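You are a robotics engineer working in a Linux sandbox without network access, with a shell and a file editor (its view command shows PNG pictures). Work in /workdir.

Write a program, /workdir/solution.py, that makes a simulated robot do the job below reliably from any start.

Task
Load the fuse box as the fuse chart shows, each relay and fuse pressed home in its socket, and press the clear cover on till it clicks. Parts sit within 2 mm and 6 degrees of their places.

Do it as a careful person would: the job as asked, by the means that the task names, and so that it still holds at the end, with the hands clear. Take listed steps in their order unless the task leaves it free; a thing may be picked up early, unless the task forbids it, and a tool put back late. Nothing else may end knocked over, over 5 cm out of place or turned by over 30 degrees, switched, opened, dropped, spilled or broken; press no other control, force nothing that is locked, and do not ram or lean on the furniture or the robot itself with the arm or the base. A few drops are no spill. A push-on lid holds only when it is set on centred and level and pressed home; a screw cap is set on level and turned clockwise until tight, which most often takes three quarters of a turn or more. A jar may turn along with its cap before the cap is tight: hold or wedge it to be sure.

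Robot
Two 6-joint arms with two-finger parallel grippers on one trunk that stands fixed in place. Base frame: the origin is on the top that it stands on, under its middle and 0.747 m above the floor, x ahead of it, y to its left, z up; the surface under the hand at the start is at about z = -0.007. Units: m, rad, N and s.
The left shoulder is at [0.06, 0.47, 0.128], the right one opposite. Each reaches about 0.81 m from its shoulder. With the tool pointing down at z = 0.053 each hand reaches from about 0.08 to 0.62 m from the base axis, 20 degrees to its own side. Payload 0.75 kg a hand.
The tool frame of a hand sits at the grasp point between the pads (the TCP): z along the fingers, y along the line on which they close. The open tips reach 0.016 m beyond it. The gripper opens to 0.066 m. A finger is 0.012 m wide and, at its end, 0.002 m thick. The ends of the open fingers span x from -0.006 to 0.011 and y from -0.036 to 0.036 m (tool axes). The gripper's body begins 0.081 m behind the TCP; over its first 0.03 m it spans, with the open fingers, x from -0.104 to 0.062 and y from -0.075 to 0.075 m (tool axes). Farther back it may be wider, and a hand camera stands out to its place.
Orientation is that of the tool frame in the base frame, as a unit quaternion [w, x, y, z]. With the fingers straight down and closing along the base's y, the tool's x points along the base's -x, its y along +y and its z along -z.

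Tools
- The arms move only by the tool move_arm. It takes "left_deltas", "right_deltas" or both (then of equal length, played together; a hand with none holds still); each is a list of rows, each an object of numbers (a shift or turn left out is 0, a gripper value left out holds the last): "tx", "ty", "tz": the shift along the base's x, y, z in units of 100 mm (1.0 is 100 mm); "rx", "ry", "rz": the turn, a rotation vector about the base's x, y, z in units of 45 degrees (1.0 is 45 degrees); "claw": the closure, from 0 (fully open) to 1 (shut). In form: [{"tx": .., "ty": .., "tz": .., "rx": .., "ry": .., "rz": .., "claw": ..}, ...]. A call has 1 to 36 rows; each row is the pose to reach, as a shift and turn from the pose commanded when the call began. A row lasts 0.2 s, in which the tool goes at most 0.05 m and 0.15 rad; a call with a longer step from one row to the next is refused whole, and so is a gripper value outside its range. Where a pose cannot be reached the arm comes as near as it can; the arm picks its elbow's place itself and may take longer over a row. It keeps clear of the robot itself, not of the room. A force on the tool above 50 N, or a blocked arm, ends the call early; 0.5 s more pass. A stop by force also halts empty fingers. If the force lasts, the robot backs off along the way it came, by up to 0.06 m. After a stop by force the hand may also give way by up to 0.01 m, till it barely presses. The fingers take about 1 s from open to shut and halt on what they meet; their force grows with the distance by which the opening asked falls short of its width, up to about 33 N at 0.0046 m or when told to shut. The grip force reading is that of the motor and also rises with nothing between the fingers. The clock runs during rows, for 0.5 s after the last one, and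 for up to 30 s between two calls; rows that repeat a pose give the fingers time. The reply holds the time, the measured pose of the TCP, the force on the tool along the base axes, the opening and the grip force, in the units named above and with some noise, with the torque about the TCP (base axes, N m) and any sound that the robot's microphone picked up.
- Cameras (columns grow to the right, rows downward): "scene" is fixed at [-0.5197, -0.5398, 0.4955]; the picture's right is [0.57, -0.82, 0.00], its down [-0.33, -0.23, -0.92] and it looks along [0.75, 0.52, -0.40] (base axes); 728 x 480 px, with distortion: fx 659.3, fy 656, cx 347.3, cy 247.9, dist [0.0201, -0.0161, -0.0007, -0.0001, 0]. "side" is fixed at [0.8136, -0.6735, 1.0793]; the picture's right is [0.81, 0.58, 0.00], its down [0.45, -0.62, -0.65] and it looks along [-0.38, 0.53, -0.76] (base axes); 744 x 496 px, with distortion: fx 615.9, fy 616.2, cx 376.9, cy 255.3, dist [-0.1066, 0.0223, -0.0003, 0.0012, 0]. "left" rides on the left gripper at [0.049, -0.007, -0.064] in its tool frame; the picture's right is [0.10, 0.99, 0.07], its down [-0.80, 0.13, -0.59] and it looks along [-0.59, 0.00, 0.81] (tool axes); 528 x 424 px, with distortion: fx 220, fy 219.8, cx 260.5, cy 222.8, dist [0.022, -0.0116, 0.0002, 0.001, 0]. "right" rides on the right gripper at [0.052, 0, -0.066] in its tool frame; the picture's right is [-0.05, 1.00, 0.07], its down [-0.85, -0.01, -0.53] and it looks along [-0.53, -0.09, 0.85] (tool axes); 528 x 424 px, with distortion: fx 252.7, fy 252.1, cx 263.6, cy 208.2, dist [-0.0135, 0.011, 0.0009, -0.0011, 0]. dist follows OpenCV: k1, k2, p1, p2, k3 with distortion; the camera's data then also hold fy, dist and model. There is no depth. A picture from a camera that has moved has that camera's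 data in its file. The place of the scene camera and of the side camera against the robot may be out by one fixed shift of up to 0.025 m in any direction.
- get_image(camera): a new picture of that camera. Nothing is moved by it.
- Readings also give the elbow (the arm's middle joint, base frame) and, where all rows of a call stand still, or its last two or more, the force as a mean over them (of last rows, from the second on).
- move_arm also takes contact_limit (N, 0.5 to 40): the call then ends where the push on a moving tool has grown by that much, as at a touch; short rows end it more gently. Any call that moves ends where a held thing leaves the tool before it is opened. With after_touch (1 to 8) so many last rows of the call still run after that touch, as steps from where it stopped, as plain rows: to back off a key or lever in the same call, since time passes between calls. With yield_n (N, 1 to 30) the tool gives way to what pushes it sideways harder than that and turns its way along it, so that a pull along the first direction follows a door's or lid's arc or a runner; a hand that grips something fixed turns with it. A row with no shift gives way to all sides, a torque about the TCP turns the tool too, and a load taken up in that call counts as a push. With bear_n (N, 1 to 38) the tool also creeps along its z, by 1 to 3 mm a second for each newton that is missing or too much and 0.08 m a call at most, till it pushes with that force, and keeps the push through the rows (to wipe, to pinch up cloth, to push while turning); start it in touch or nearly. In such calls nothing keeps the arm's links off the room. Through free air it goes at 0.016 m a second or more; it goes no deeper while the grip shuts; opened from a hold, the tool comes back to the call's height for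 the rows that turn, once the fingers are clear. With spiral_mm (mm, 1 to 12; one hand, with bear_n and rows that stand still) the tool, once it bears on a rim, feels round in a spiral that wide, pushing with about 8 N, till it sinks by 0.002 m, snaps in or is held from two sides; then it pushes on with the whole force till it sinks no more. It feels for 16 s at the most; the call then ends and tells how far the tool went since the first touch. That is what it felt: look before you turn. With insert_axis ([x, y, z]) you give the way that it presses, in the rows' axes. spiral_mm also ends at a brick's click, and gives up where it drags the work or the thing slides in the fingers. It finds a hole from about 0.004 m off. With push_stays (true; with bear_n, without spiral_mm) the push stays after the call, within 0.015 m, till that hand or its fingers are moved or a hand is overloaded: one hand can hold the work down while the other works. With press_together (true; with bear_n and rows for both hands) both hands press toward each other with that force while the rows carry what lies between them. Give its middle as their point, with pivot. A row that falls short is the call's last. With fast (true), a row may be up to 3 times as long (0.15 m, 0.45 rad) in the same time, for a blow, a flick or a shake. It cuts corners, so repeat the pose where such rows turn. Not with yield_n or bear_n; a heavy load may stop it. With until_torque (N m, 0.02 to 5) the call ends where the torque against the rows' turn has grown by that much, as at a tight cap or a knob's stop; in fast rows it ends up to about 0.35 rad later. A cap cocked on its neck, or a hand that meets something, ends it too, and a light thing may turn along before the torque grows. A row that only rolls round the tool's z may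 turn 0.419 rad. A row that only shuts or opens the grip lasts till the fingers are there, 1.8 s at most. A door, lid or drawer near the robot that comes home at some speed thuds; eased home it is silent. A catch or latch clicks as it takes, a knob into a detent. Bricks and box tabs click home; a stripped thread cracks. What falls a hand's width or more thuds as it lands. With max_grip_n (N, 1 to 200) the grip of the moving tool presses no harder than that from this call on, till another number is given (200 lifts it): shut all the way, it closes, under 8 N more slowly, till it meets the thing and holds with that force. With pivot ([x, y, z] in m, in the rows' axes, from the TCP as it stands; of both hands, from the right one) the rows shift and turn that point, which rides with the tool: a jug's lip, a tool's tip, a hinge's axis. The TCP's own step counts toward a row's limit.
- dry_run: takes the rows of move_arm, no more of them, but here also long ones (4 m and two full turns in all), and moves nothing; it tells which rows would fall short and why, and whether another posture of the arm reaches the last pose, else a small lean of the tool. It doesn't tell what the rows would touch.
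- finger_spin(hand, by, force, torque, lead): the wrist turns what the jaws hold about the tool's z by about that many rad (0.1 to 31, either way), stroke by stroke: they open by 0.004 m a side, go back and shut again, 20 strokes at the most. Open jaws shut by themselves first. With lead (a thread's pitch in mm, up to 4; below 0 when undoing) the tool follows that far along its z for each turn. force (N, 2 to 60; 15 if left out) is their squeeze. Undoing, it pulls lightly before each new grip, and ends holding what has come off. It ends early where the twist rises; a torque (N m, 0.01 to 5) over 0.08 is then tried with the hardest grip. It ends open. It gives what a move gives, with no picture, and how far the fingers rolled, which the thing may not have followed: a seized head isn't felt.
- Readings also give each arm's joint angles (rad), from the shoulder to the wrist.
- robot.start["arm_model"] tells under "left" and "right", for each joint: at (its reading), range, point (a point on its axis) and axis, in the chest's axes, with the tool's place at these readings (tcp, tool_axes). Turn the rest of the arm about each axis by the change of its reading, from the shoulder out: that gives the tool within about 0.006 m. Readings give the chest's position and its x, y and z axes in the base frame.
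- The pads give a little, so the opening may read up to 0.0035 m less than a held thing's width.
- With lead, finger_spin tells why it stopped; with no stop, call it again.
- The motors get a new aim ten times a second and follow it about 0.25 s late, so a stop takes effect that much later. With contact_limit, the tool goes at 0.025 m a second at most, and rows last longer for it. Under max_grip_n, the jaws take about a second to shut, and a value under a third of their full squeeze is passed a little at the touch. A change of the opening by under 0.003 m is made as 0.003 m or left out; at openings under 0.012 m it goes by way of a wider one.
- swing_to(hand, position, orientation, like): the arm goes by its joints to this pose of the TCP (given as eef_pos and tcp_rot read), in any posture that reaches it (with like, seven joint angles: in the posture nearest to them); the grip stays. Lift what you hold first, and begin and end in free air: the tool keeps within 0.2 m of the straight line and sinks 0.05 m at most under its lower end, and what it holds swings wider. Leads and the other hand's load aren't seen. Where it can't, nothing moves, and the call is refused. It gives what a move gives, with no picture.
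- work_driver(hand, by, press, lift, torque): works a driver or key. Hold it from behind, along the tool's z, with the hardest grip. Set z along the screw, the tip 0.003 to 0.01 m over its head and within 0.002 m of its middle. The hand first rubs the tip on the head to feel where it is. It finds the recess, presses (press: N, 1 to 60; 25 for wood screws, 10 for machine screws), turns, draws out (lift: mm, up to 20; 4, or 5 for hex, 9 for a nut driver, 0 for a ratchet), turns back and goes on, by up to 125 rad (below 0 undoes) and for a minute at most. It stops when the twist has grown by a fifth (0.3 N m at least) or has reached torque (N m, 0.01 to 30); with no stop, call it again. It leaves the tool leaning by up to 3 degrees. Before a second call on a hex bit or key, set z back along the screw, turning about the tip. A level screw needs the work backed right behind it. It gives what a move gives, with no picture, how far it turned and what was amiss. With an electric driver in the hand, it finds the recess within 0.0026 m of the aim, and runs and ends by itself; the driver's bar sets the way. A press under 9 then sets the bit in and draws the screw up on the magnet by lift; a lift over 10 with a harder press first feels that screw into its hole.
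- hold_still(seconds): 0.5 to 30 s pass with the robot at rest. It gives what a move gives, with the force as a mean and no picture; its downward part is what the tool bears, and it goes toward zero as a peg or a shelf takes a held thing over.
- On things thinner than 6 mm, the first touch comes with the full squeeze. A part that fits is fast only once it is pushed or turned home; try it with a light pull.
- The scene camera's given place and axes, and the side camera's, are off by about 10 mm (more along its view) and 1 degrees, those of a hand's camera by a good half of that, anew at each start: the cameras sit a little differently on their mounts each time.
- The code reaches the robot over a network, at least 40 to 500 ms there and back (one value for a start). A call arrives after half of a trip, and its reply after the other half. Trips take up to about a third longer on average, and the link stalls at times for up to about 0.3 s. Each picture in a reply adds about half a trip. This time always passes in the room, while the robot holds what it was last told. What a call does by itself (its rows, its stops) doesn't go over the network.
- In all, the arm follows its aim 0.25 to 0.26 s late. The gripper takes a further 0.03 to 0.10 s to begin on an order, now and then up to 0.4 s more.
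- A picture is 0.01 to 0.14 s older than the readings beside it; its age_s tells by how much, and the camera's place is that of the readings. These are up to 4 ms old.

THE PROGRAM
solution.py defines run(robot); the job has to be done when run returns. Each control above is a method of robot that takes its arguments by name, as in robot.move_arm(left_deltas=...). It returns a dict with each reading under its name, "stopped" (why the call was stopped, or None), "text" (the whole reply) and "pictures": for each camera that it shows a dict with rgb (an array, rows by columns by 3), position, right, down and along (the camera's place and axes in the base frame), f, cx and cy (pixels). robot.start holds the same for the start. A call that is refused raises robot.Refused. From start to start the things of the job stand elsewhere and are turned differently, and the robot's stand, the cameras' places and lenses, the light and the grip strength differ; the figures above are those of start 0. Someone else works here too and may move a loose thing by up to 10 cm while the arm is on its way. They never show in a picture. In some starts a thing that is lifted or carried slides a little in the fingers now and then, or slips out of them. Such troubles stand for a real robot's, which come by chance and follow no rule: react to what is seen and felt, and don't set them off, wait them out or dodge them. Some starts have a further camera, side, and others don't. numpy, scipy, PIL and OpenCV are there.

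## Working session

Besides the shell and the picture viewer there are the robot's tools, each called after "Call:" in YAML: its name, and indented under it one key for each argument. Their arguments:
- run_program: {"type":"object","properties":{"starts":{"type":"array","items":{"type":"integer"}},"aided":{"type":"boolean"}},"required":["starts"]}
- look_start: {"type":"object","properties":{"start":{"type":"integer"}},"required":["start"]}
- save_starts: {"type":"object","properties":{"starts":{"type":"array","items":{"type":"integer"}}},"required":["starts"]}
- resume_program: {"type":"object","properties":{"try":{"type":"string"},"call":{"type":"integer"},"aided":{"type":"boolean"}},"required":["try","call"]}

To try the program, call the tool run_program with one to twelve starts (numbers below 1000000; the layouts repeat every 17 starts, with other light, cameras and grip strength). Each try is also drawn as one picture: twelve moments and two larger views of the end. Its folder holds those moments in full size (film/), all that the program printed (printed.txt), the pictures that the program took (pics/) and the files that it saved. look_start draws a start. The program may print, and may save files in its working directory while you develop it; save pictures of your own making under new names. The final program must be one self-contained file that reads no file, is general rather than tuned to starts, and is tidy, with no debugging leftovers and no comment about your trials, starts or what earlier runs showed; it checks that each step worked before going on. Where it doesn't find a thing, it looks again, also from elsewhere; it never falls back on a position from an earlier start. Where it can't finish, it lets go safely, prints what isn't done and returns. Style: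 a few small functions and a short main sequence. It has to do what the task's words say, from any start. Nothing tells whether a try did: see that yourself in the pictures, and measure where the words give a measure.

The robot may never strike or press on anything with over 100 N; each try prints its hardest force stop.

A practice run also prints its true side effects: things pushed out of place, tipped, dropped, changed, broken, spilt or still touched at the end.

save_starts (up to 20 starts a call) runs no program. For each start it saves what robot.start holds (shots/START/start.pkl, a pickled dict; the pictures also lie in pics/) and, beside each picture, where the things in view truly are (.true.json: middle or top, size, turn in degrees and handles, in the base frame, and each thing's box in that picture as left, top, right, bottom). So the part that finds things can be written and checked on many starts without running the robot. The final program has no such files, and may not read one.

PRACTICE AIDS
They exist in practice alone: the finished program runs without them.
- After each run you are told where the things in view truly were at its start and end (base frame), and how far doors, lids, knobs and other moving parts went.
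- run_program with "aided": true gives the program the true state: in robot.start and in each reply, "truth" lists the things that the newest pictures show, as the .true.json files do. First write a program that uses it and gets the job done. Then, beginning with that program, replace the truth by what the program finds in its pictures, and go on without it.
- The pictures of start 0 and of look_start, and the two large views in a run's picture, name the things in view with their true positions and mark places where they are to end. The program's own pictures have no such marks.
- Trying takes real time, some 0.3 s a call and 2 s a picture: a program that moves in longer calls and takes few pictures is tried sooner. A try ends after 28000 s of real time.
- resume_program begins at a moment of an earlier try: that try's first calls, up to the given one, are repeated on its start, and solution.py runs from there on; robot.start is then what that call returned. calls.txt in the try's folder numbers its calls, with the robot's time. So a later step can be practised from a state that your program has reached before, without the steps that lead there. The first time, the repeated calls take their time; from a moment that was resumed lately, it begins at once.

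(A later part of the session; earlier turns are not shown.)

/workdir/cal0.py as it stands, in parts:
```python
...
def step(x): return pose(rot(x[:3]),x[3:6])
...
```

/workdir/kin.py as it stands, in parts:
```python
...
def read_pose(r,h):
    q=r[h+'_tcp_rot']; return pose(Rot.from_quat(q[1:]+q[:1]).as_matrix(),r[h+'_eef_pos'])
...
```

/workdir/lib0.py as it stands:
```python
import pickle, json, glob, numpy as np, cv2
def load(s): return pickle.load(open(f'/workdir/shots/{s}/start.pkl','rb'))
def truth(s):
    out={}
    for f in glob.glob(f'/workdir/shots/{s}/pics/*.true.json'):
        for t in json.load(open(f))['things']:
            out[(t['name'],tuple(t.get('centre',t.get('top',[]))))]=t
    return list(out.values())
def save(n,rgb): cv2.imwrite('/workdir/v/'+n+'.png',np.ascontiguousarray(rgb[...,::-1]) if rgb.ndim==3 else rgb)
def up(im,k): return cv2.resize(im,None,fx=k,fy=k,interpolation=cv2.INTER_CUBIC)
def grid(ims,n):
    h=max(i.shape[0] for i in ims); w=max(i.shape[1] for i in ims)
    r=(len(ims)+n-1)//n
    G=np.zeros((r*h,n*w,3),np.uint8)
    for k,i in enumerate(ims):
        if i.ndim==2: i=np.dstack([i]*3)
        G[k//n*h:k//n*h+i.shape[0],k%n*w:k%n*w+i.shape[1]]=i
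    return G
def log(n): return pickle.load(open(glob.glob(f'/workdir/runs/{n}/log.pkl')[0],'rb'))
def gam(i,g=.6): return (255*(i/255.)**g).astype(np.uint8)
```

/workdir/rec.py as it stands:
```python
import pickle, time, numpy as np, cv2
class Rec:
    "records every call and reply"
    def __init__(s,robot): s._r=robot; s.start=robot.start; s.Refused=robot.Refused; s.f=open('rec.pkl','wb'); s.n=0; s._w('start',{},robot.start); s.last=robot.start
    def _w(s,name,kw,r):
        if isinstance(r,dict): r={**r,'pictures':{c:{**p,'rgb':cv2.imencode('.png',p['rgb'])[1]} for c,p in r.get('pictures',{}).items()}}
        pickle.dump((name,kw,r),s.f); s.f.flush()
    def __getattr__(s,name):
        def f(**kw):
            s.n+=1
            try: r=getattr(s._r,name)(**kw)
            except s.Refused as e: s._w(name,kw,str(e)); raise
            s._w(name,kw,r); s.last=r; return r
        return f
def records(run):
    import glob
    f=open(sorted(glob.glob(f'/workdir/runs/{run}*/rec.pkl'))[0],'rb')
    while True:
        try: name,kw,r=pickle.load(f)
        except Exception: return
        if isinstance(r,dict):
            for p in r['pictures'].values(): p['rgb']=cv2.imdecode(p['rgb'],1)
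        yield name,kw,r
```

View /workdir/v/a.png

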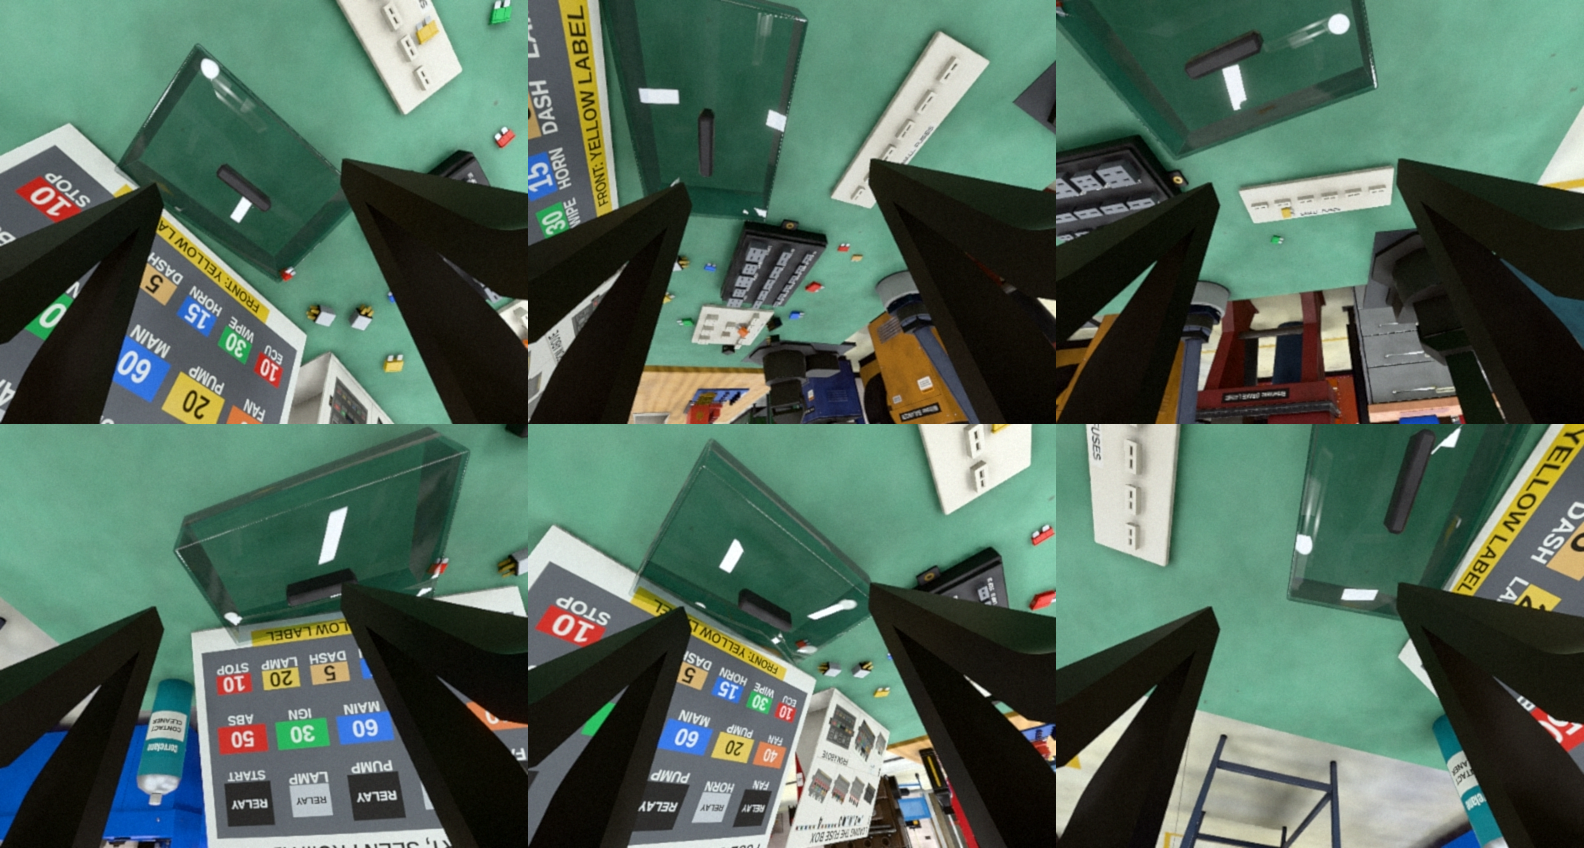

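View /workdir/v/b.png

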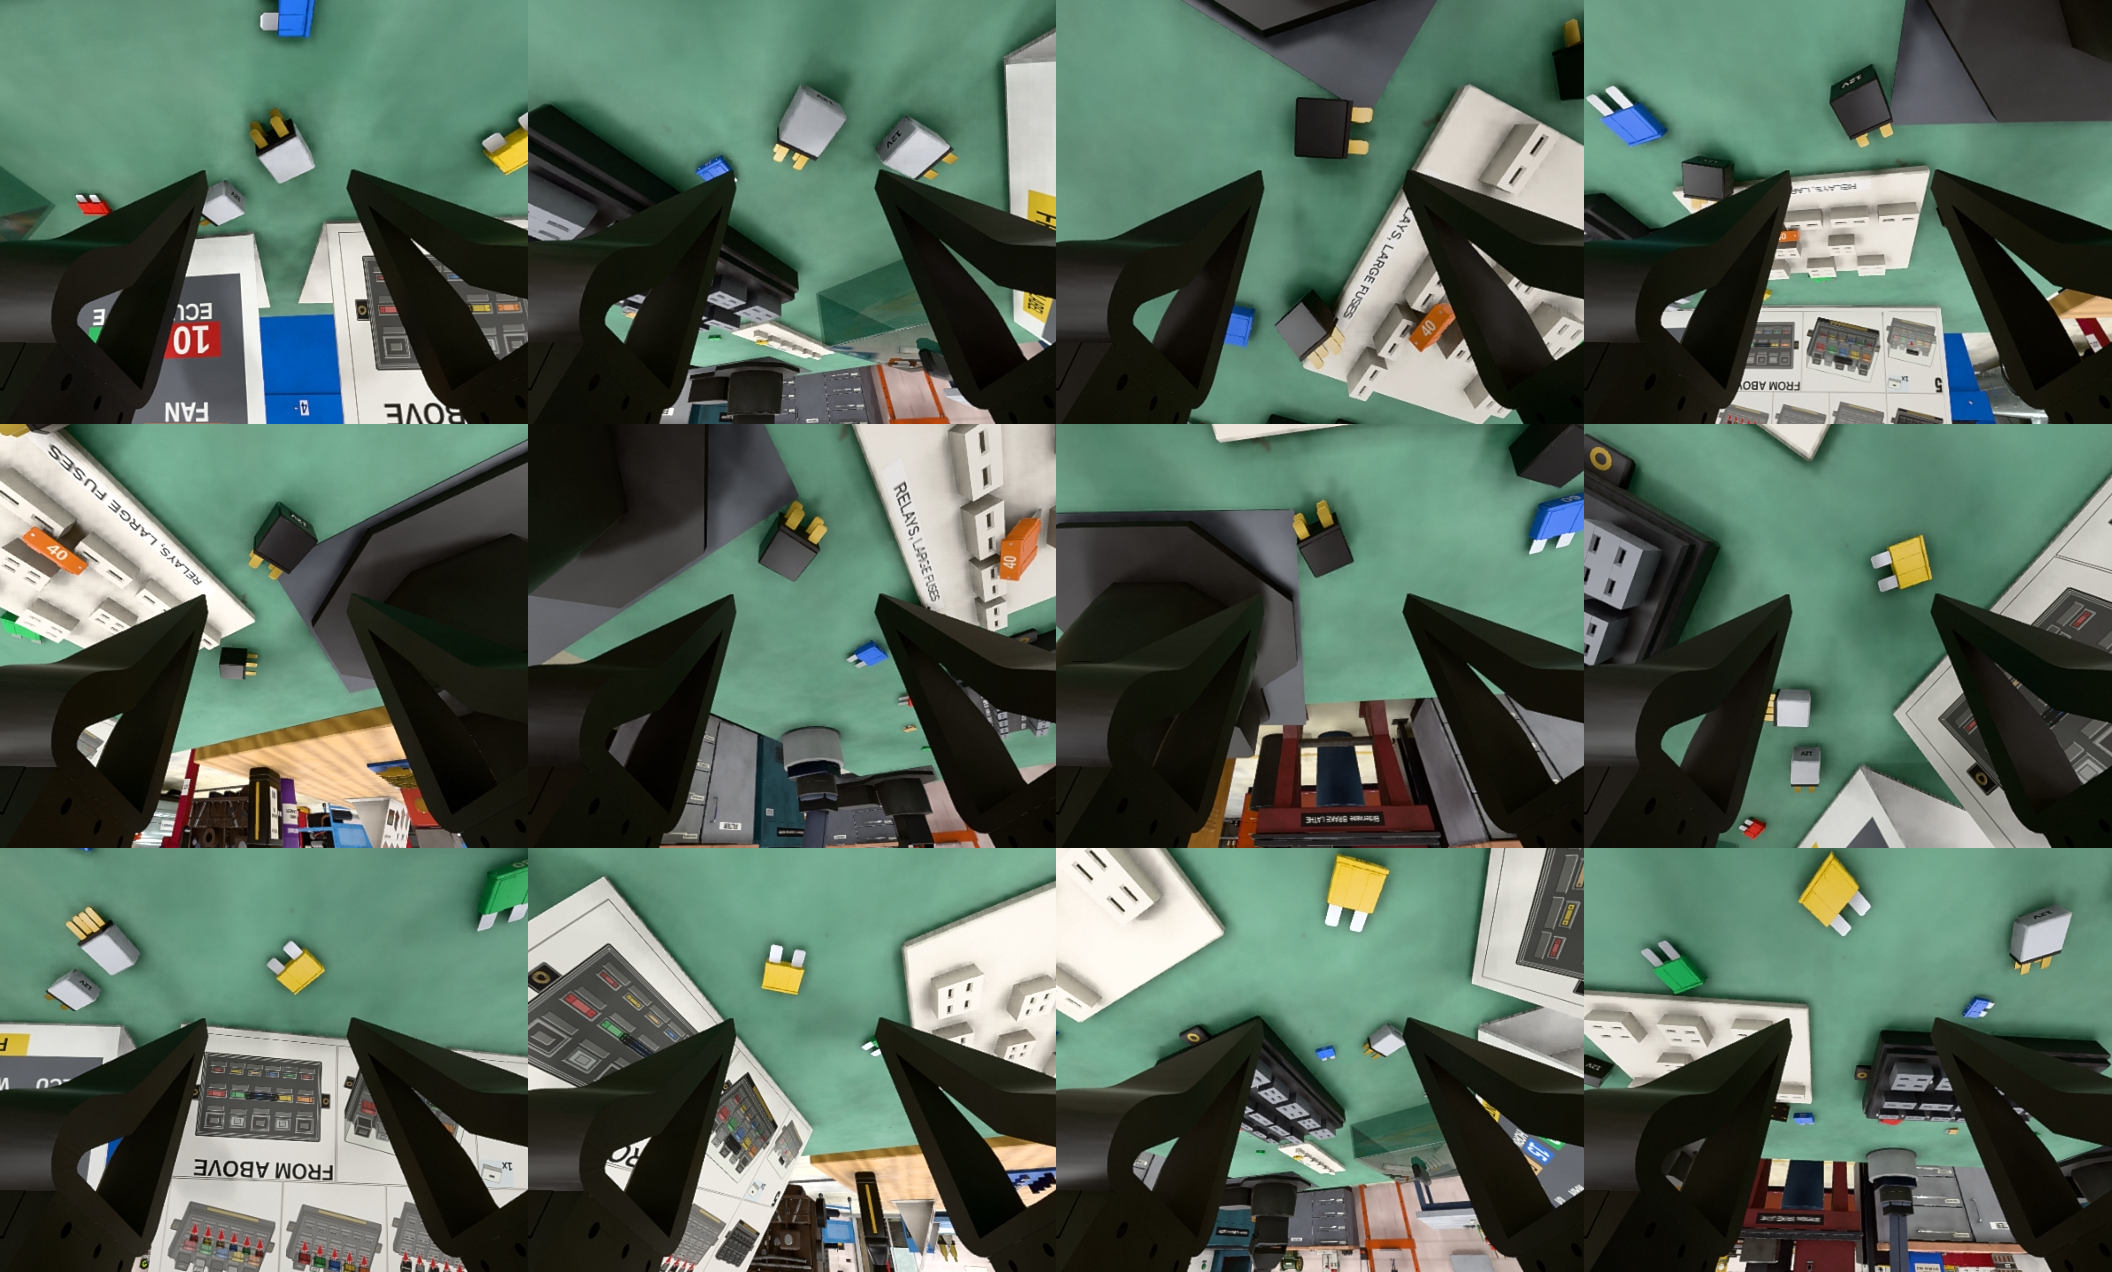

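```bash
cd /workdir && cat > t.py <<'E'
from lib0 import *
ims=[]
for s in range(20):
    p=load(s)['pictures']
    im=p['scene']['rgb'].copy(); im=cv2.resize(im,(500,330),interpolation=cv2.INTER_AREA)
    cv2.putText(im,str(s),(5,25),0,.9,(255,0,255),2); ims.append(im)
save('a',grid(ims,4))
r=load(7); print({k:v for k,v in r.items() if k not in('pictures','text','arm_model')})
print({k:v for k,v in r['pictures']['left'].items() if k!='rgb'})
E
OMP_NUM_THREADS=1 python t.py
```

```text
{'stopped': None, 'time': 0.0, 'left_eef_pos': [0.3311, 0.1233, 0.27], 'left_tcp_rot': [-0.007, 0.005, 1.0, 0.007], 'left_contact_force': [0.0, 0.5, 0.4], 'left_wrist_torque': [0.04, 0.01, 0.03], 'left_gripper_width': 0.066, 'left_gripper_force': 0.1, 'left_joint angles': [0.906, 0.333, 0.0, 0.976, 0.003, 1.854, 0.899], 'left_elbow': [0.1551, 0.3481, 0.3921], 'right_eef_pos': [0.3662, -0.1985, 0.2177], 'right_tcp_rot': [-0.01, 0.0, 1.0, -0.008], 'right_contact_force': [0.0, -1.1, -1.0], 'right_wrist_torque': [0.0, -0.04, 0.04], 'right_gripper_width': 0.066, 'right_gripper_force': 0.1, 'right_joint angles': [0.724, 0.188, 0.0, 1.363, 0.002, 1.616, 0.723], 'right_elbow': [0.146, -0.394, 0.4121], 'chest position': [-0.0001, -0.0001, 0.128], 'chest axes': [[1.0, -0.0005, 0.0], [0.0005, 1.0, 0.0], [0.0, 0.0, 1.0]]}
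{'position': array([0.2793, 0.113 , 0.3362]), 'right': array([0.0259, 0.9995, 0.0149]), 'down': array([ 0.8143, -0.0297,  0.5799]), 'along': array([ 0.58  , -0.0029, -0.8146]), 'f': 224.5, 'cx': 252.5, 'cy': 199.3, 'fy': 224.3, 'dist': array([ 0.0167, -0.0094,  0.001 , -0.0019,  0.    ]), 'model': 'radial', 'age_s': 0.081}
```

View /workdir/v/a.png

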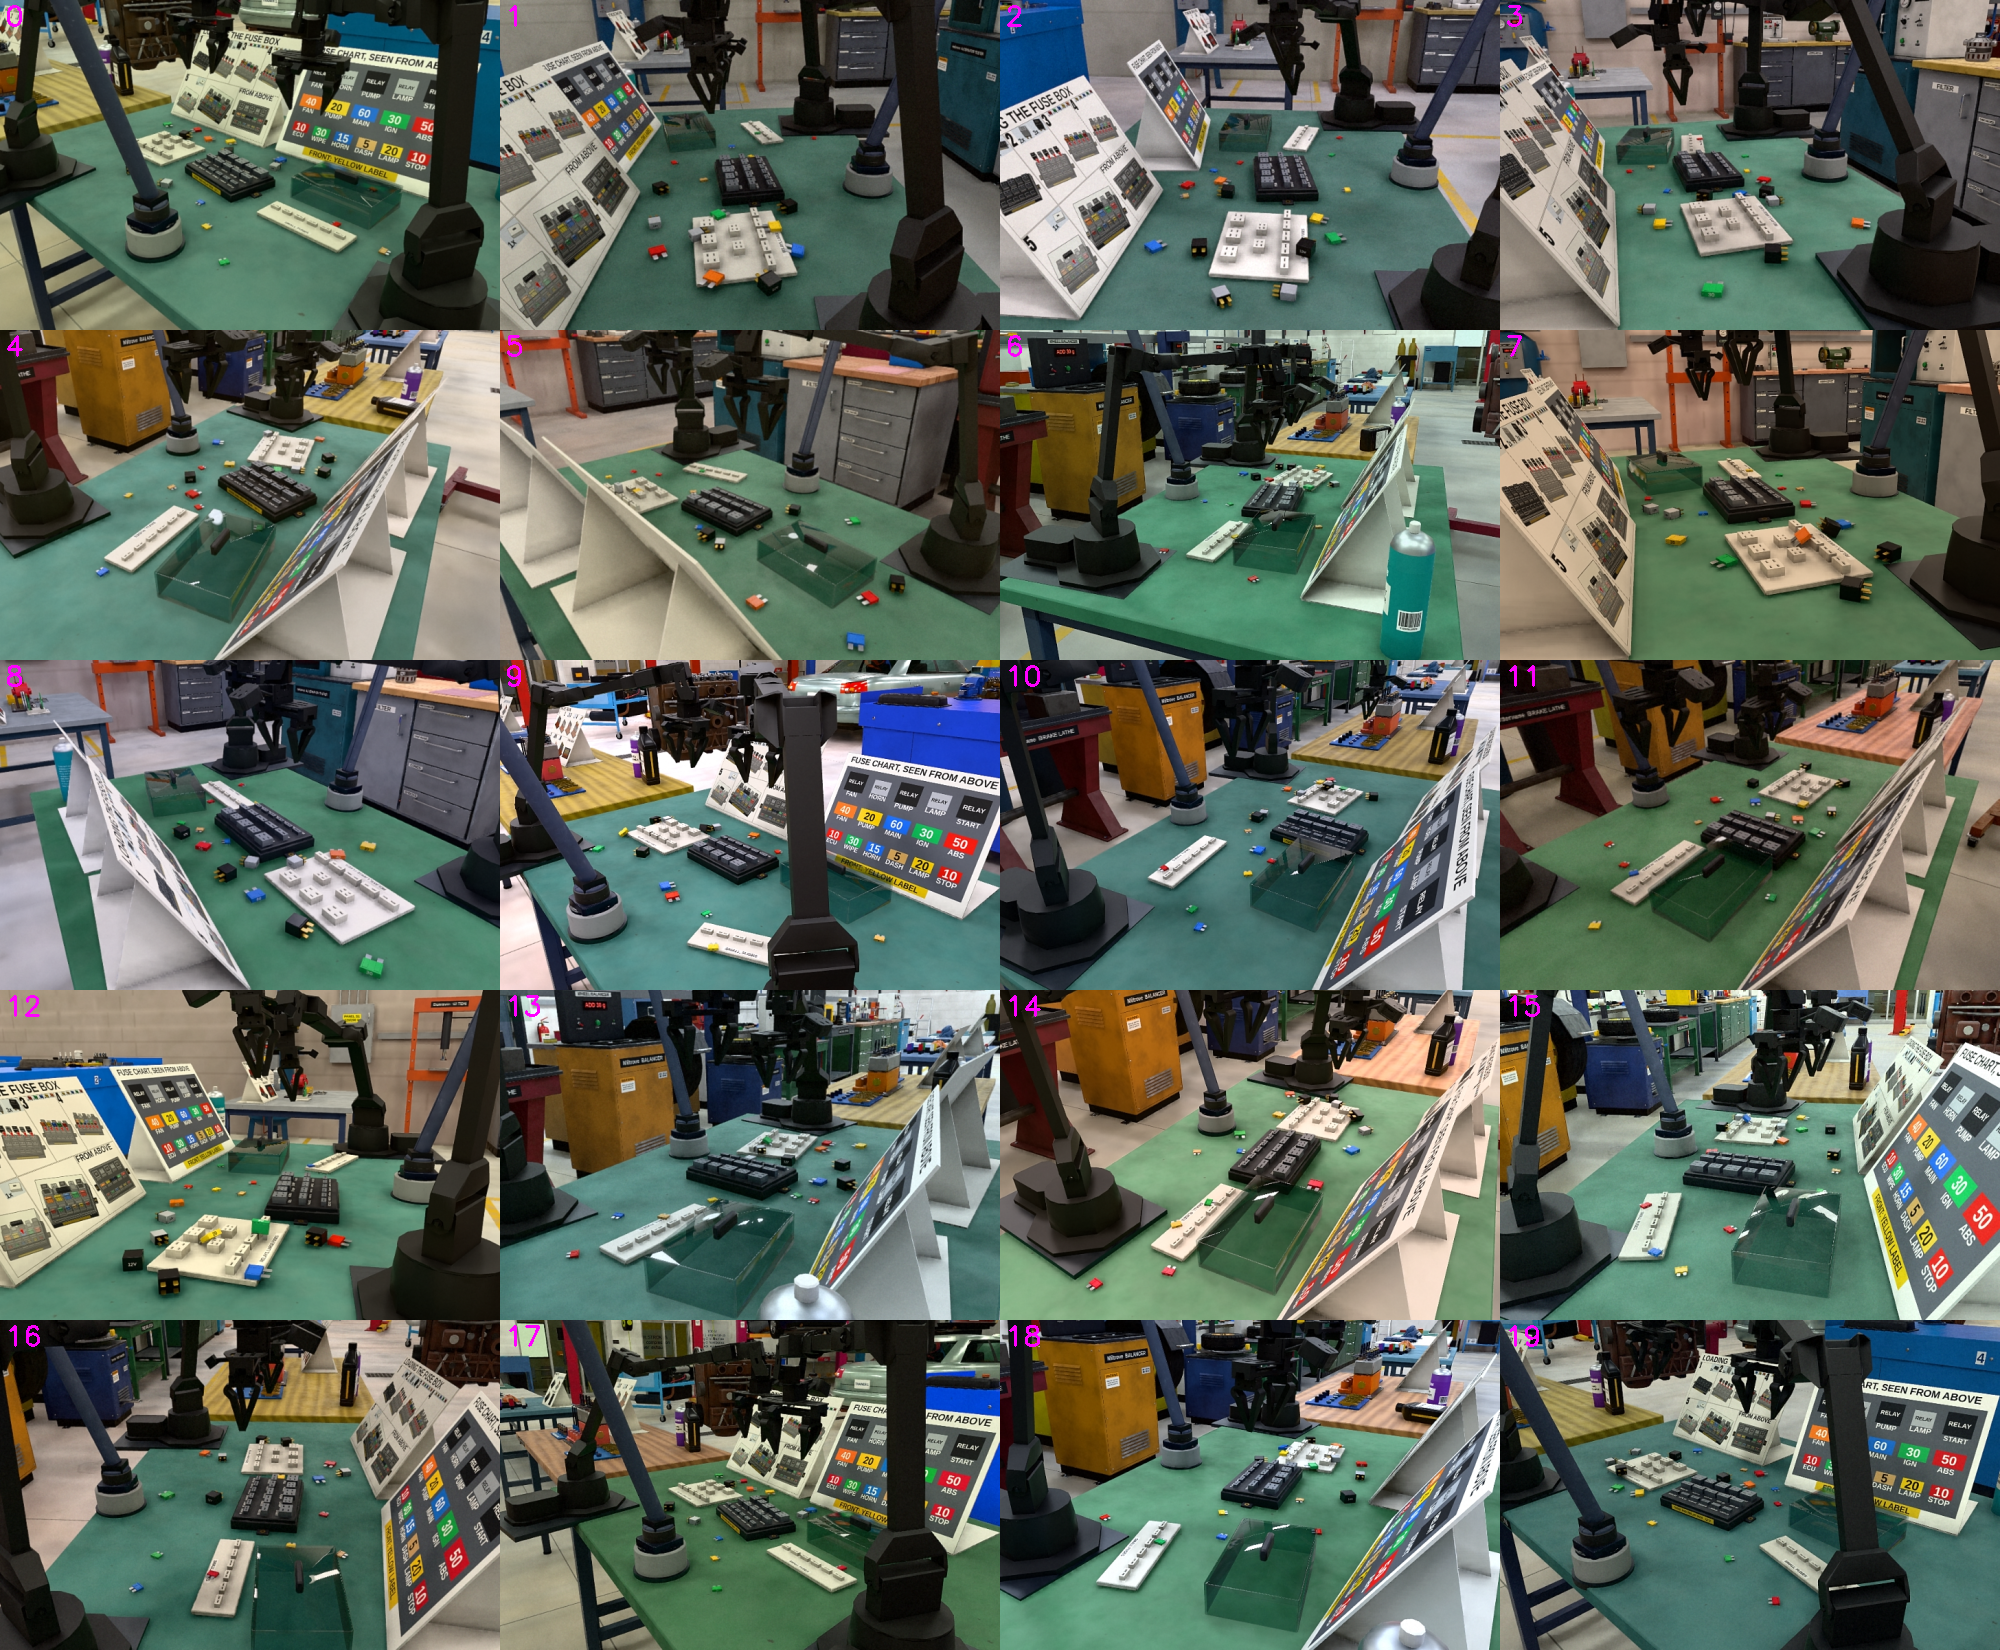

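```bash
mkdir -p /workdir/src && cd /workdir && cat > src/a_geometry.py <<'E'
"""Loads the fuse box as its chart shows and presses the cover on.

Lengths are in metres and angles in radians; a pose is a 4 x 4 matrix in the base frame.
"""
from itertools import product

import cv2
import numpy as np
from numpy.linalg import inv, norm
from scipy import ndimage
from scipy.optimize import least_squares
from scipy.spatial.transform import Rotation

MM = 0.001
X, Y, Z = np.eye(3)


class Trouble(Exception):
    """A step did not work out."""


# ---------------------------------------------------------------- geometry

def pose(place=(0, 0, 0), turn=(0, 0, 0)):
    """The pose at a place, turned by a rotation vector."""
    T = np.eye(4)
    T[:3, :3] = cv2.Rodrigues(np.array(turn, float))[0]
    T[:3, 3] = place
    return T


def spin(axis, angle):
    return pose(turn=axis * angle)


def turn_of(T):
    return Rotation.from_matrix(T[:3, :3]).as_rotvec()


def carry(T, points):
    return points @ T[:3, :3].T + T[:3, 3]


def nudged(T, step):
    """The pose shifted by step[:3] and turned in place by step[3:]."""
    return pose(T[:3, 3] + step[:3], step[3:6]) @ pose(-T[:3, 3]) @ T


def unit(v):
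    return v / (norm(v, axis=-1, keepdims=True) + 1e-12)


def heading(v):
    return np.arctan2(v[1], v[0])


def lattice(low, high, step):
    """Points that fill a block, its faces included."""
    axes = [np.linspace(a, b, int(np.ceil(abs(b - a) / step)) + 1) for a, b in zip(low, high)]
    return np.array(list(product(*axes)))


# ---------------------------------------------------------------- the arm's build

UPPER_ARM, BEND = np.hypot(0.05955, 0.3), np.arctan2(0.05955, 0.3)
FOREARM, HAND = 0.3, 0.1998
JOINT_LOW = np.array([-3.05, -1.81, 0.04, -3.05, 0.2, -3.05])
JOINT_HIGH = np.array([3.05, 1.22, 3.1, 3.05, 2.19, 3.05])
DOWN = spin(Y, np.pi)
OPEN = 0.0661


def shoulder(side):
    return np.array([0.06, 0.47 * side, 0.1282])


def links(side, q):
    """The frames of the six joints and of the tool; side is 1 on the left and -1 on the right."""
    steps = [pose(shoulder(side), Z * q[0]), spin(Y, q[1] + BEND),
             pose(Z * UPPER_ARM, Y * (q[2] - BEND - np.pi / 2)), pose(X * FOREARM, X * q[3]),
             spin(Y, q[4]), spin(X, q[5]), pose(X * HAND, Y * np.pi / 2)]
    for i in range(1, 7):
        steps[i] = steps[i - 1] @ steps[i]
    return steps


def joints_for(side, T):
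    """The joint angles for a tool pose, or NaN where it is too far."""
    wrist = T[:3, 3] - HAND * T[:3, 2] - shoulder(side)
    d = norm(wrist)
    if not 0.05 < d < UPPER_ARM + FOREARM:
        return np.full(6, np.nan)
    lift = np.arccos(wrist[2] / d) - BEND - np.arccos((UPPER_ARM**2 + d**2 - FOREARM**2) / (2 * UPPER_ARM * d))
    elbow = BEND + np.arccos((d**2 - UPPER_ARM**2 - FOREARM**2) / (2 * UPPER_ARM * FOREARM))
    M = spin(Y, np.pi / 2 - lift - elbow) @ spin(Z, -heading(wrist)) @ T @ spin(Y, -np.pi / 2)
    return np.array([heading(wrist), lift, elbow, np.arctan2(M[1, 0], -M[2, 0]),
                     np.arccos(np.clip(M[0, 0], -1, 1)), np.arctan2(M[0, 1], M[0, 2])])


def jacobian(side, q, point=(0, 0, 0)):
    """How a point of the tool shifts (three rows) and turns (three rows) with each joint."""
    frames = links(side, q)
    at = carry(frames[6], np.array(point))
    axes = [F[:3, k] for F, k in zip(frames, (2, 1, 1, 0, 1, 0))]
    return np.array([np.r_[np.cross(a, at - F[:3, 3]), a] for a, F in zip(axes, frames)]).T


E
cat > t.py <<'E'
exec(open('src/a_geometry.py').read())
import kin, lib0
from rec import records
np.set_printoptions(precision=4,suppress=True,linewidth=150)
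# lag model from the logs
def grav(side,q):
    F=links(side,q); 
    e=F[2][:3,3]; w=F[3][:3,3]; hnd=carry(F[6],np.array([0,0,-.1])); off=F[6][:3,0]
    ax=[f[:3,k] for f,k in zip(F,(2,1,1,0,1,0))]
    def tq(p,n): return np.array([np.cross(a,p-f[:3,3])[2] if i<n else 0 for i,(a,f) in enumerate(zip(ax,F))])
    return np.array([tq(e,2),tq(w,3),tq(hnd,6),[np.cross(a,off)[2] for a in ax]]).T
for n in ('003_start0','003_start1','003_start7','004_start7'):
  L=lib0.log(n)
  for h,side in (('left',1),('right',-1)):
    A=[];E=[];S=[];prev=None
    for l in L:
        if l['h']!=h: continue
        qc=joints_for(side,l['T']); qr=joints_for(side,kin.read_pose(l['r'],h))
        if prev is not None and np.abs(qc-prev).max()>.01 and np.abs(qc-qr).max()<.06 and l['q'][4]>.2:
            A.append(grav(side,qc)); E.append(qc-qr); S.append(np.tanh((qc-prev)/.03))
        prev=qc
    A,E,S=map(np.array,(A,E,S)); print(n,h,len(A))
    for j in range(6):
        M=np.c_[A[:,j,2],S[:,j]]; c=np.linalg.lstsq(M,E[:,j],rcond=1e-6)[0]; print('  ',j,c,(M@c-E[:,j]).std().round(4),end='')
        if j%3==2: print()
E
OMP_NUM_THREADS=1 python t.py
```

```text
003_start0 left 23
   0 [0.    0.003] 0.0017   1 [0.0314 0.0099] 0.0063   2 [0.0296 0.0085] 0.008
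   3 [0.1394 0.002 ] 0.0019   4 [ 0.2951 -0.0003] 0.0038   5 [0.     0.0067] 0.0038
003_start0 right 9
   0 [0.     0.0026] 0.0023   1 [0.0335 0.0144] 0.0049   2 [0.0478 0.0072] 0.0056
   3 [0.0412 0.004 ] 0.0018   4 [ 0.019  -0.0002] 0.0043   5 [-0.      0.0075] 0.0029
003_start1 left 20
   0 [0.     0.0027] 0.0011   1 [0.0317 0.0098] 0.0074   2 [0.0295 0.0079] 0.0042
   3 [0.1127 0.0035] 0.0026   4 [-0.0343  0.0038] 0.0029   5 [0.     0.0063] 0.0028
003_start1 right 14
   0 [0.     0.0033] 0.0019   1 [0.0429 0.0105] 0.0054   2 [0.0279 0.0056] 0.0089
   3 [0.0638 0.0048] 0.0024   4 [-0.1179  0.0011] 0.0066   5 [0.     0.0072] 0.0043
003_start7 left 20
   0 [0.     0.0024] 0.0014   1 [0.0294 0.0096] 0.0047   2 [0.0313 0.0071] 0.004
   3 [0.0472 0.0038] 0.0022   4 [-0.0612  0.0018] 0.0028   5 [-0.      0.0055] 0.0037
003_start7 right 9
   0 [0.     0.0034] 0.0026   1 [0.0422 0.0117] 0.0035   2 [0.0223 0.0064] 0.0047
   3 [0.0862 0.0033] 0.0019   4 [0.1529 0.0009] 0.0043   5 [-0.      0.0057] 0.0021
004_start7 left 12
   0 [0.     0.0021] 0.0026   1 [0.0378 0.01  ] 0.0078   2 [0.0298 0.0033] 0.0094
   3 [0.1329 0.0009] 0.0027   4 [-0.0449  0.0017] 0.0043   5 [-0.      0.0028] 0.0049
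004_start7 right 17
   0 [0.     0.0037] 0.0045   1 [0.0299 0.0059] 0.0074   2 [0.033  0.0075] 0.007
   3 [0.1747 0.002 ] 0.0018   4 [0.0866 0.002 ] 0.004   5 [0.     0.0053] 0.0031
```

```bash
cd /workdir && cat > src/b_arm.py <<'E'
# ---------------------------------------------------------------- moving an arm

SAG = np.array([0, 0.038, 0.033, 0.1, 0.03, 0])
DRAG = np.array([0.004, 0.012, 0.007, 0.004, 0.003, 0.006])


class Arm:
    """One arm: what it was told, what it reads, and how its readings and camera are off."""

    def __init__(self, robot, name):
        self.robot, self.name, self.reply = robot, name, robot.start
        self.side = 1 if name == "left" else -1
        self.told = self.read()
        self.stated_mount = inv(self.read_pose()) @ camera_pose(robot.start["pictures"][name])
        self.mount, self.offsets, self.shift = self.stated_mount, np.zeros(6), np.zeros(3)

    def reading(self, what):
        return np.array(self.reply[f"{self.name}_{what}"])

    def read_pose(self):
        return pose(self.reading("eef_pos"), Rotation.from_quat(np.roll(self.reading("tcp_rot"), -1)).as_rotvec())

    def read(self):
        return joints_for(self.side, self.read_pose())

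    def place(self, q=None):
        """The true pose of the tool at these joint readings, or now."""
        return pose(self.shift) @ links(self.side, (self.read() if q is None else q) + self.offsets)[6]

    def solve(self, T):
        """The joint readings at which the tool truly has this pose, or None."""
        q = joints_for(self.side, pose(-self.shift) @ T) - self.offsets
        return q if np.all((JOINT_LOW + 0.03 < q) & (q < JOINT_HIGH - 0.03)) else None

    def sag(self, q):
        return SAG * jacobian(self.side, q, -0.1 * Z)[2]

    def play(self, path, width=None, **options):
        """Commands these joint angles, one row each."""
        for first in range(0, len(path), 36):
            start, rows = links(self.side, self.told)[6], []
            for q in path[first:first + 36]:
                T = links(self.side, q)[6]
                delta = np.r_[(T - start)[:3, 3] * 10, turn_of(T @ inv(start)) * 4 / np.pi]
                rows.append(dict(zip(("tx", "ty", "tz", "rx", "ry", "rz"), delta.tolist())))
                if width is not None:
                    rows[-1]["claw"] = float(np.clip(1 - width / OPEN, 0, 1))
            self.reply, self.told = self.robot.move_arm(**{self.name + "_deltas": rows}, **options), q
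            if self.reply["stopped"] or "out of reach" in self.reply["text"]:
                raise Trouble(f"the {self.name} arm was stopped: {self.reply['stopped'] or self.reply['text']}")

    def between(self, a, b, pace=1.0):
        """Rows from one set of joint angles to another."""
        for n in range(1, 400):
            path = np.linspace(a, b, n + 1)
            poses = [links(self.side, q)[6] for q in path]
            steps = [inv(S) @ T for S, T in zip(poses, poses[1:])]
            if max(max(norm(S[:3, 3]) / 0.048, norm(turn_of(S)) / 0.145, abs(b - a).max() / n / 0.2)
                   for S in steps) <= pace:
                return list(path[1:])

    def go(self, *poses, pace=1.0, width=None):
        """Moves through these poses, allowing for the joints' sag and friction."""
        path, last = [self.told], self.read()
        for T in poses:
            q = self.solve(T)
            if q is None:
                raise Trouble(f"the {self.name} arm does not reach there")
            path += self.between(path[-1], q + self.sag(q) + DRAG * np.tanh((q - last) / 0.003), pace)
            last = q
        self.play(path[1:] + path[-1:], width)

    def grip(self, width, **options):
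        self.play([self.told], width, **options)
        return self.reading("gripper_width")

    def look(self):
        return View(self, self.robot.get_image(camera=self.name)["pictures"][self.name])


# ---------------------------------------------------------------- pictures

def camera_pose(picture):
    axes = np.column_stack([picture["right"], picture["down"], picture["along"]])
    return pose(picture["position"], Rotation.from_matrix(axes).as_rotvec())


class View:
    """A hand camera's picture, freed of distortion, and the joint readings it was taken at."""

    def __init__(self, arm, picture):
        self.arm, self.width = arm, arm.reading("gripper_width")
        self.q = joints_for(arm.side, camera_pose(picture) @ inv(arm.stated_mount))
        self.K = np.array([[picture["f"], 0, picture["cx"]], [0, picture.get("fy", picture["f"]), picture["cy"]], Z])
        self.size = picture["rgb"].shape[1::-1]
        maps = cv2.initUndistortRectifyMap(self.K, np.array(picture.get("dist", np.zeros(5))), None, self.K,
                                           self.size, cv2.CV_32F)
        self.rgb = cv2.remap(picture["rgb"], *maps, cv2.INTER_LANCZOS4, borderMode=cv2.BORDER_REPLICATE)
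        self.locate()

    def locate(self):
        self.T = self.arm.place(self.q) @ self.arm.mount

    def pixels(self, points, T=None):
        """Where points show in the picture; those behind the camera land far outside."""
        T = self.T if T is None else T
        p = (points - T[:3, 3]) @ T[:3, :3]
        return p[..., :2] / np.maximum(p[..., 2:], 1e-4) * self.K[[0, 1], [0, 1]] + self.K[:2, 2]

    def inside(self, uv, margin=2):
        return np.all((uv > margin) & (uv < np.array(self.size) - 1 - margin), -1)

    def rays(self, uv):
        return unit(np.insert(np.array(uv, float), 2, 1, -1) @ inv(self.K).T @ self.T[:3, :3].T)

    def on_level(self, uv, z):
        rays = self.rays(uv)
        return self.T[:3, 3] + rays * (z - self.T[2, 3]) / np.minimum(rays[..., 2:], -1e-3)


def sample(image, uv, how=cv2.INTER_LINEAR):
    """The picture's values at a table of pixel places."""
    return cv2.remap(image, np.clip(uv, -99, 9999).astype(np.float32), None, how)


def edges_near(view, image, points, along, outward, reach):
    """For points on a thing's edges: where the picture falls off outward, the edge normals, and the contrast."""
    uv = view.pixels(points)
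    normal = unit((view.pixels(points + along * 1e-4) - uv)[:, ::-1] * [1, -1])
    normal *= np.sign(((view.pixels(points + outward * 1e-4) - uv) * normal).sum(1))[:, None]
    steps = np.arange(-reach - 1, reach + 1.01, 0.5)
    profile = sample(image, uv[:, None] + steps[:, None] * normal[:, None], cv2.INTER_CUBIC)
    fall = profile[:, :-2] - profile[:, 2:]
    if fall.ndim == 3:
        fall = norm(fall, axis=2)
    k = (fall[:, 1:-1] * np.exp(-0.5 * (steps[2:-2] / reach)**2)).argmax(1) + 1
    a, b, c = (fall[np.arange(len(k)), k + i] for i in (-1, 0, 1))
    found = steps[k + 1] + np.clip(0.25 * (a - c) / np.minimum(a - 2 * b + c, -1e-6), -1, 1)
    return uv + found[:, None] * normal, normal, b * ((b >= a) & (b >= c) & view.inside(uv, reach + 2))


E
cat > src/c_box.py <<'E'
# ---------------------------------------------------------------- the box (millimetres, at its nominal size)

# The fuse chart, seen from the yellow label, from left to right and from the back row to the front.
CHART = [[("power", "black"), ("micro", "grey"), ("power", "black"), ("micro", "grey"), ("power", "black")],
         [("large", colour) for colour in ("orange", "yellow", "blue", "green", "red")],
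         [("small", colour) for colour in ("red", "green", "blue", "tan", "yellow", "red")]]
ROWS = [(39, 43.9, 43.5), (39, 0, 43.5), (32, -40, 38)]  # pitch, y and height of each row's sockets
SOCKET_TOP = {"power": (32.35, 26.15), "micro": (27.4, 19.7), "large": (33.4, 13.3), "small": (23.3, 9.5)}
BODY = {"power": (28, 22, 26), "micro": (23, 15.5, 26), "large": (29.2, 8.9, 21.5), "small": (19.1, 5.1, 12.5)}
BLADE = {"power": (6.3, 0.8, 12), "micro": (4.8, 0.8, 11), "large": (8, 0.8, 12.7), "small": (5.2, 0.65, 6.5)}
BLADE_PLACES = {"power": list(product((-8, 8), (-5.5, 5.5))), "micro": list(product((-6, 6), (-4, 4))),
                "large": [(-8.2, 0), (8.2, 0)], "small": [(-4.65, 0), (4.65, 0)]}
SOCKETS = [(kind, colour, np.array([(i - (len(row) - 1) / 2) * pitch, y, z]))
           for row, (pitch, y, z) in zip(CHART, ROWS) for i, (kind, colour) in enumerate(row)]


def box_patches(sockets):
    """Middle, size and brightness of each socket's top and slots."""
    for kind, _, middle in sockets:
        yield middle, np.array([*SOCKET_TOP[kind], 0]), 1
        for x, y in BLADE_PLACES[kind]:
            yield middle + (x, y, 0), np.array([BLADE[kind][0] + 1.6, 1.8, 0]), -1


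def box_edges(sockets=SOCKETS):
    """Points on the patches' edges, with the way along the edge and the way to its dark side."""
    found = []
    for (middle, size, bright), s in product(box_patches(sockets), (-1, 1)):
        for t in np.linspace(-0.38, 0.38, 7) if bright > 0 else (-0.2, 0, 0.2):
            found.append(((middle + size * (t, s / 2, 0)) * MM, X, Y * s * bright))
        for t in np.linspace(-0.25, 0.25, 4) if bright > 0 else (0,):
            found.append(((middle + size * (s / 2, t, 0)) * MM, Y, X * s * bright))
    return np.transpose(found, (1, 0, 2))


def plan_view(view, image, T, half, step):
    """The picture as laid onto the xy plane of a pose."""
    x, y = np.meshgrid(np.arange(-half[0], half[0]), np.arange(-half[1], half[1]))
    return sample(image, view.pixels(carry(T, np.dstack([x, y, 0 * x]) * step)))


def match_box(view, guess, half, turns):
    """Looks for the pattern of sockets around a guess; gives the match and where the sockets seem to be."""
    level = guess @ pose(Z * 0.042)
    grey = plan_view(view, cv2.GaussianBlur(view.rgb.min(2), (0, 0), 0.7), level, half, 2 * MM)
    grey, best = np.sqrt(grey.astype(np.float32)), (-1, None)
    for turn, size in product(turns, np.arange(0.8, 1.22, 0.04)):
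        S = spin(Z, turn)[:3, :3] * [size, size, 0]
        pattern = np.zeros((60, 100), np.uint8)
        for middle, extent, bright in box_patches(SOCKETS):
            if bright > 0:
                corners = (middle + extent * [[-.5, -.5, 0], [.5, -.5, 0], [.5, .5, 0], [-.5, .5, 0]]) @ S.T
                cv2.fillConvexPoly(pattern, np.int32((corners[:, :2] / 2 + (50, 30)) * 16), 255, cv2.LINE_8, 4)
        _, match, _, at = cv2.minMaxLoc(cv2.matchTemplate(grey, np.float32(pattern), cv2.TM_CCOEFF_NORMED))
        if match > best[0]:
            shift = np.r_[np.add(at, (50, 30)) - half, 0] * 2
            best = match, carry(level, (np.array([s[2] for s in SOCKETS]) @ S.T + shift) * MM)
    return best


def fit_box(view, T, scale=1.0, reaches=(6, 4, 3, 2, 2)):
    """Lays the box's edges onto the picture; gives its pose and the edge points that fit."""
    points, along, outward = box_edges()
    grey = view.rgb.mean(2, dtype=np.float32)
    for reach in reaches:
        R = T[:3, :3].T
        uv, normal, contrast = edges_near(view, grey, carry(T, points * scale), along @ R, outward @ R, reach)
        seen = contrast > 6
        if seen.sum() < 30:
            return T, points[:0]

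        def misses(step):
            return ((view.pixels(carry(nudged(T, step), points[seen] * scale)) - uv[seen]) * normal[seen]).sum(1)
        fit = least_squares(misses, np.zeros(6), loss="cauchy", f_scale=reach / 5, x_scale=[MM] * 3 + [0.01] * 3,
                            max_nfev=15)
        T = nudged(T, fit.x)
    return T, points[seen][abs(fit.fun) < 0.6]


def sight_box(view, guess, half=(80, 60), turns=np.radians([-8, -4, 0, 4, 8])):
    """Finds the box in one picture, taking it to be of nominal size."""
    middles = np.array([s[2] for s in SOCKETS]) * MM
    uv = view.pixels(match_box(view, guess, half, turns)[1])
    step = least_squares(lambda s: np.r_[np.ravel(view.pixels(carry(nudged(guess, s), middles)) - uv), s[3:5] * 300],
                         np.zeros(6), loss="soft_l1").x
    return fit_box(view, nudged(guess, step))


def search_box(view):
    """Finds the box anywhere in front of the robot, turned any way."""
    guesses = [pose((0.3, 0, 0), Z * a) for a in np.radians(np.arange(0, 360, 5))]
    matches = sorted(((*match_box(view, G, (130, 130), [0]), G) for G in guesses), key=lambda m: -m[0])
    fits = [sight_box(view, pose(middles.mean(0) * (1, 1, 0), turn_of(G))) for _, middles, G in matches[:6]]
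    return max(fits, key=lambda fit: len(fit[1]))


def calibrate(arms, sightings):
    """Finds joint offsets, arm places and camera mounts that make all sightings of the box agree.

    Gives the box's pose and size.
    """
    first = sightings[0][1]
    spread = np.r_[1, 1, 1, 1, 0.05, np.tile([0.04] * 5 + [0.003] * 3 + [0.006] * 3 + [0.03] * 3, 2)]
    marks = [(view, points[::12], view.pixels(carry(view.T @ seen, points[::12]))) for view, _, seen, points in sightings]

    def apply(x):
        for arm, e in zip(arms, x[5:].reshape(2, -1)):
            arm.offsets, arm.shift, arm.mount = np.r_[e[:5], 0], e[5:8], nudged(arm.stated_mount, e[8:])
        for view, _, _ in marks:
            view.locate()
        return pose(first[:3, 3] + x[:3], Z * (heading(first[:, 0]) + x[3])), 1 + x[4]

    def misses(x):
        box, scale = apply(x)
        return np.concatenate([np.ravel(view.pixels(carry(box, points * scale)) - uv) for view, points, uv in marks]
                              + [x / spread])
    fit = least_squares(misses, np.zeros(len(spread)), x_scale=np.minimum(spread, 0.03), loss="soft_l1", f_scale=2)
    print('calibration rms', np.sqrt(np.mean(fit.fun**2)), len(marks))  # DEV
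    return apply(fit.x)


E
cat > build.sh <<'E'
#!/bin/bash
cd /workdir; cat src/[a-y]_*.py > core.py
E
chmod +x build.sh; ./build.sh
cat > dev.py <<'E'
"offline helpers"
import sys; sys.path.insert(0,'/workdir')
from core import *
import core, lib0, pickle, time
from lib0 import save, up, grid, truth
np.set_printoptions(precision=4,suppress=True,linewidth=170)
class Fake:
    def __init__(s,start): s.start=start
def arms_of(start):
    r=Fake(start); return {h:Arm(r,h) for h in ('left','right')}
E
cat > t.py <<'E'
from dev import *
for n,st in (('003_start0',0),('003_start1',1),('004_start7',7)):
    A=arms_of(lib0.load(st)); V=[]
    for l in lib0.log(n):
        if l['tag']=='box' and l['q'][4]>0: A[l['h']].reply=l['r']; V.append(View(A[l['h']],l['pic']))
    t=time.time(); B,pts=search_box(V[0]); print(time.time()-t,B[:3,3],np.degrees(turn_of(B)),len(pts))
    B=pose(B[:3,3]*(1,1,0),Z*heading(B[:,0])); S=[]
    for v in V:
        T,pts=sight_box(v,B); print(len(pts),end=' ')
        if len(pts)>200: S.append((v,T,inv(v.T)@T,pts))
    print(time.time()-t)
    B,s=calibrate(list(A.values()),S); print(time.time()-t,B[:3,3],np.degrees(turn_of(B)),s*.248,truth(st)[0])
    for a in A.values(): print(np.degrees(a.offsets),a.shift*1e3,a.mount[:3,3]*1e3)
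E
OMP_NUM_THREADS=1 python t.py
```

```text
1.9766786098480225 [ 0.2882 -0.1326  0.0317] [  -6.5626   -2.7864 -170.61  ] 0
40 37 62 35 26 35 39 62 51 71 61 0 0 0 0 0 21 22 35 0 0 0 0 51 0 4.455892324447632Traceback (most recent call last):
  File "/workdir/t.py", line 12, in <module>
    B,s=calibrate(list(A.values()),S); print(time.time()-t,B[:3,3],np.degrees(turn_of(B)),s*.248,truth(st)[0])
        ~~~~~~~~~^^^^^^^^^^^^^^^^^^^^
  File "/workdir/core.py", line 350, in calibrate
    first = sightings[0][1]
            ~~~~~~~~~^^^
IndexError: list index out of range
```

```bash
cd /workdir && cat > t.py <<'E'
from dev import *
ims=[]
for n,st in (('003_start0',0),('003_start1',1),('004_start7',7)):
    A=arms_of(lib0.load(st)); V=[]
    for l in lib0.log(n):
        if l['tag']=='box' and l['q'][4]>0: A[l['h']].reply=l['r']; V.append(View(A[l['h']],l['pic'])); 
    v=V[0]; ims+=[v.rgb,up(plan_view(v,v.rgb,pose((.3,0,.042)),(130,130),.002),1.6)]
    b=truth(st)[0]; print(b)
    print([round(match_box(v,pose((.3,0,0),Z*np.radians(a)),(130,130),[0])[0],2) for a in range(-180,180,10)])
save('a',grid(ims,2))
E
OMP_NUM_THREADS=1 python t.py
```

```text
{'name': 'fuse box', 'centre': [0.303, 0.045, 0.013], 'size': [0.23, 0.13, 0.04], 'yaw': -110.0, 'tilt': 0, 'foot_top_z': [-0.007, 0.033], 'box': [171, 53, 330, 195]}
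[0.26, 0.7, 1.0, 0.28, 1.0, 0.24, 1.0, 1.0, 1.0, 1.0, 1.0, 1.0, 0.3, 0.6, 1.0, 0.51, 0.42, 0.36, 0.34, 0.43, 0.4, 0.33, 0.28, 0.27, 0.27, 0.29, 0.31, 0.39, 0.46, 0.35, 0.29, 0.26, 0.28, 0.24, 0.26, 0.33]
{'name': 'fuse box', 'centre': [0.269, -0.03, 0.017], 'size': [0.232, 0.131, 0.041], 'yaw': -81.0, 'tilt': 0, 'foot_top_z': [-0.003, 0.038], 'box': [-5, -10, 214, 145]}
[0.39, 0.38, 0.31, 0.31, 0.29, 0.29, 0.28, 0.29, 1.0, 0.31, 1.0, 1.0, 1.0, 1.0, 1.0, 1.0, 0.95, 0.93, 0.95, 0.36, 0.32, 0.29, 0.28, 0.27, 0.28, 0.28, 0.33, 0.47, 0.38, 0.31, 0.29, 0.28, 0.28, 0.31, 0.34, 0.33]
{'name': 'fuse box', 'centre': [0.307, 0.024, 0.021], 'size': [0.242, 0.137, 0.043], 'yaw': -84.0, 'tilt': 0, 'foot_top_z': [0.0, 0.042], 'box': [77, -23, 282, 137]}
[0.31, 0.32, 0.28, 0.29, 0.26, 0.26, 1.0, 1.0, 1.0, 1.0, 1.0, 1.0, 0.28, 0.95, 0.25, 0.68, 0.28, 0.31, 0.39, 0.42, 0.3, 0.31, 0.28, 0.27, 0.28, 0.29, 0.37, 0.47, 0.35, 0.31, 0.3, 0.28, 0.27, 0.29, 0.27, 0.34]
```

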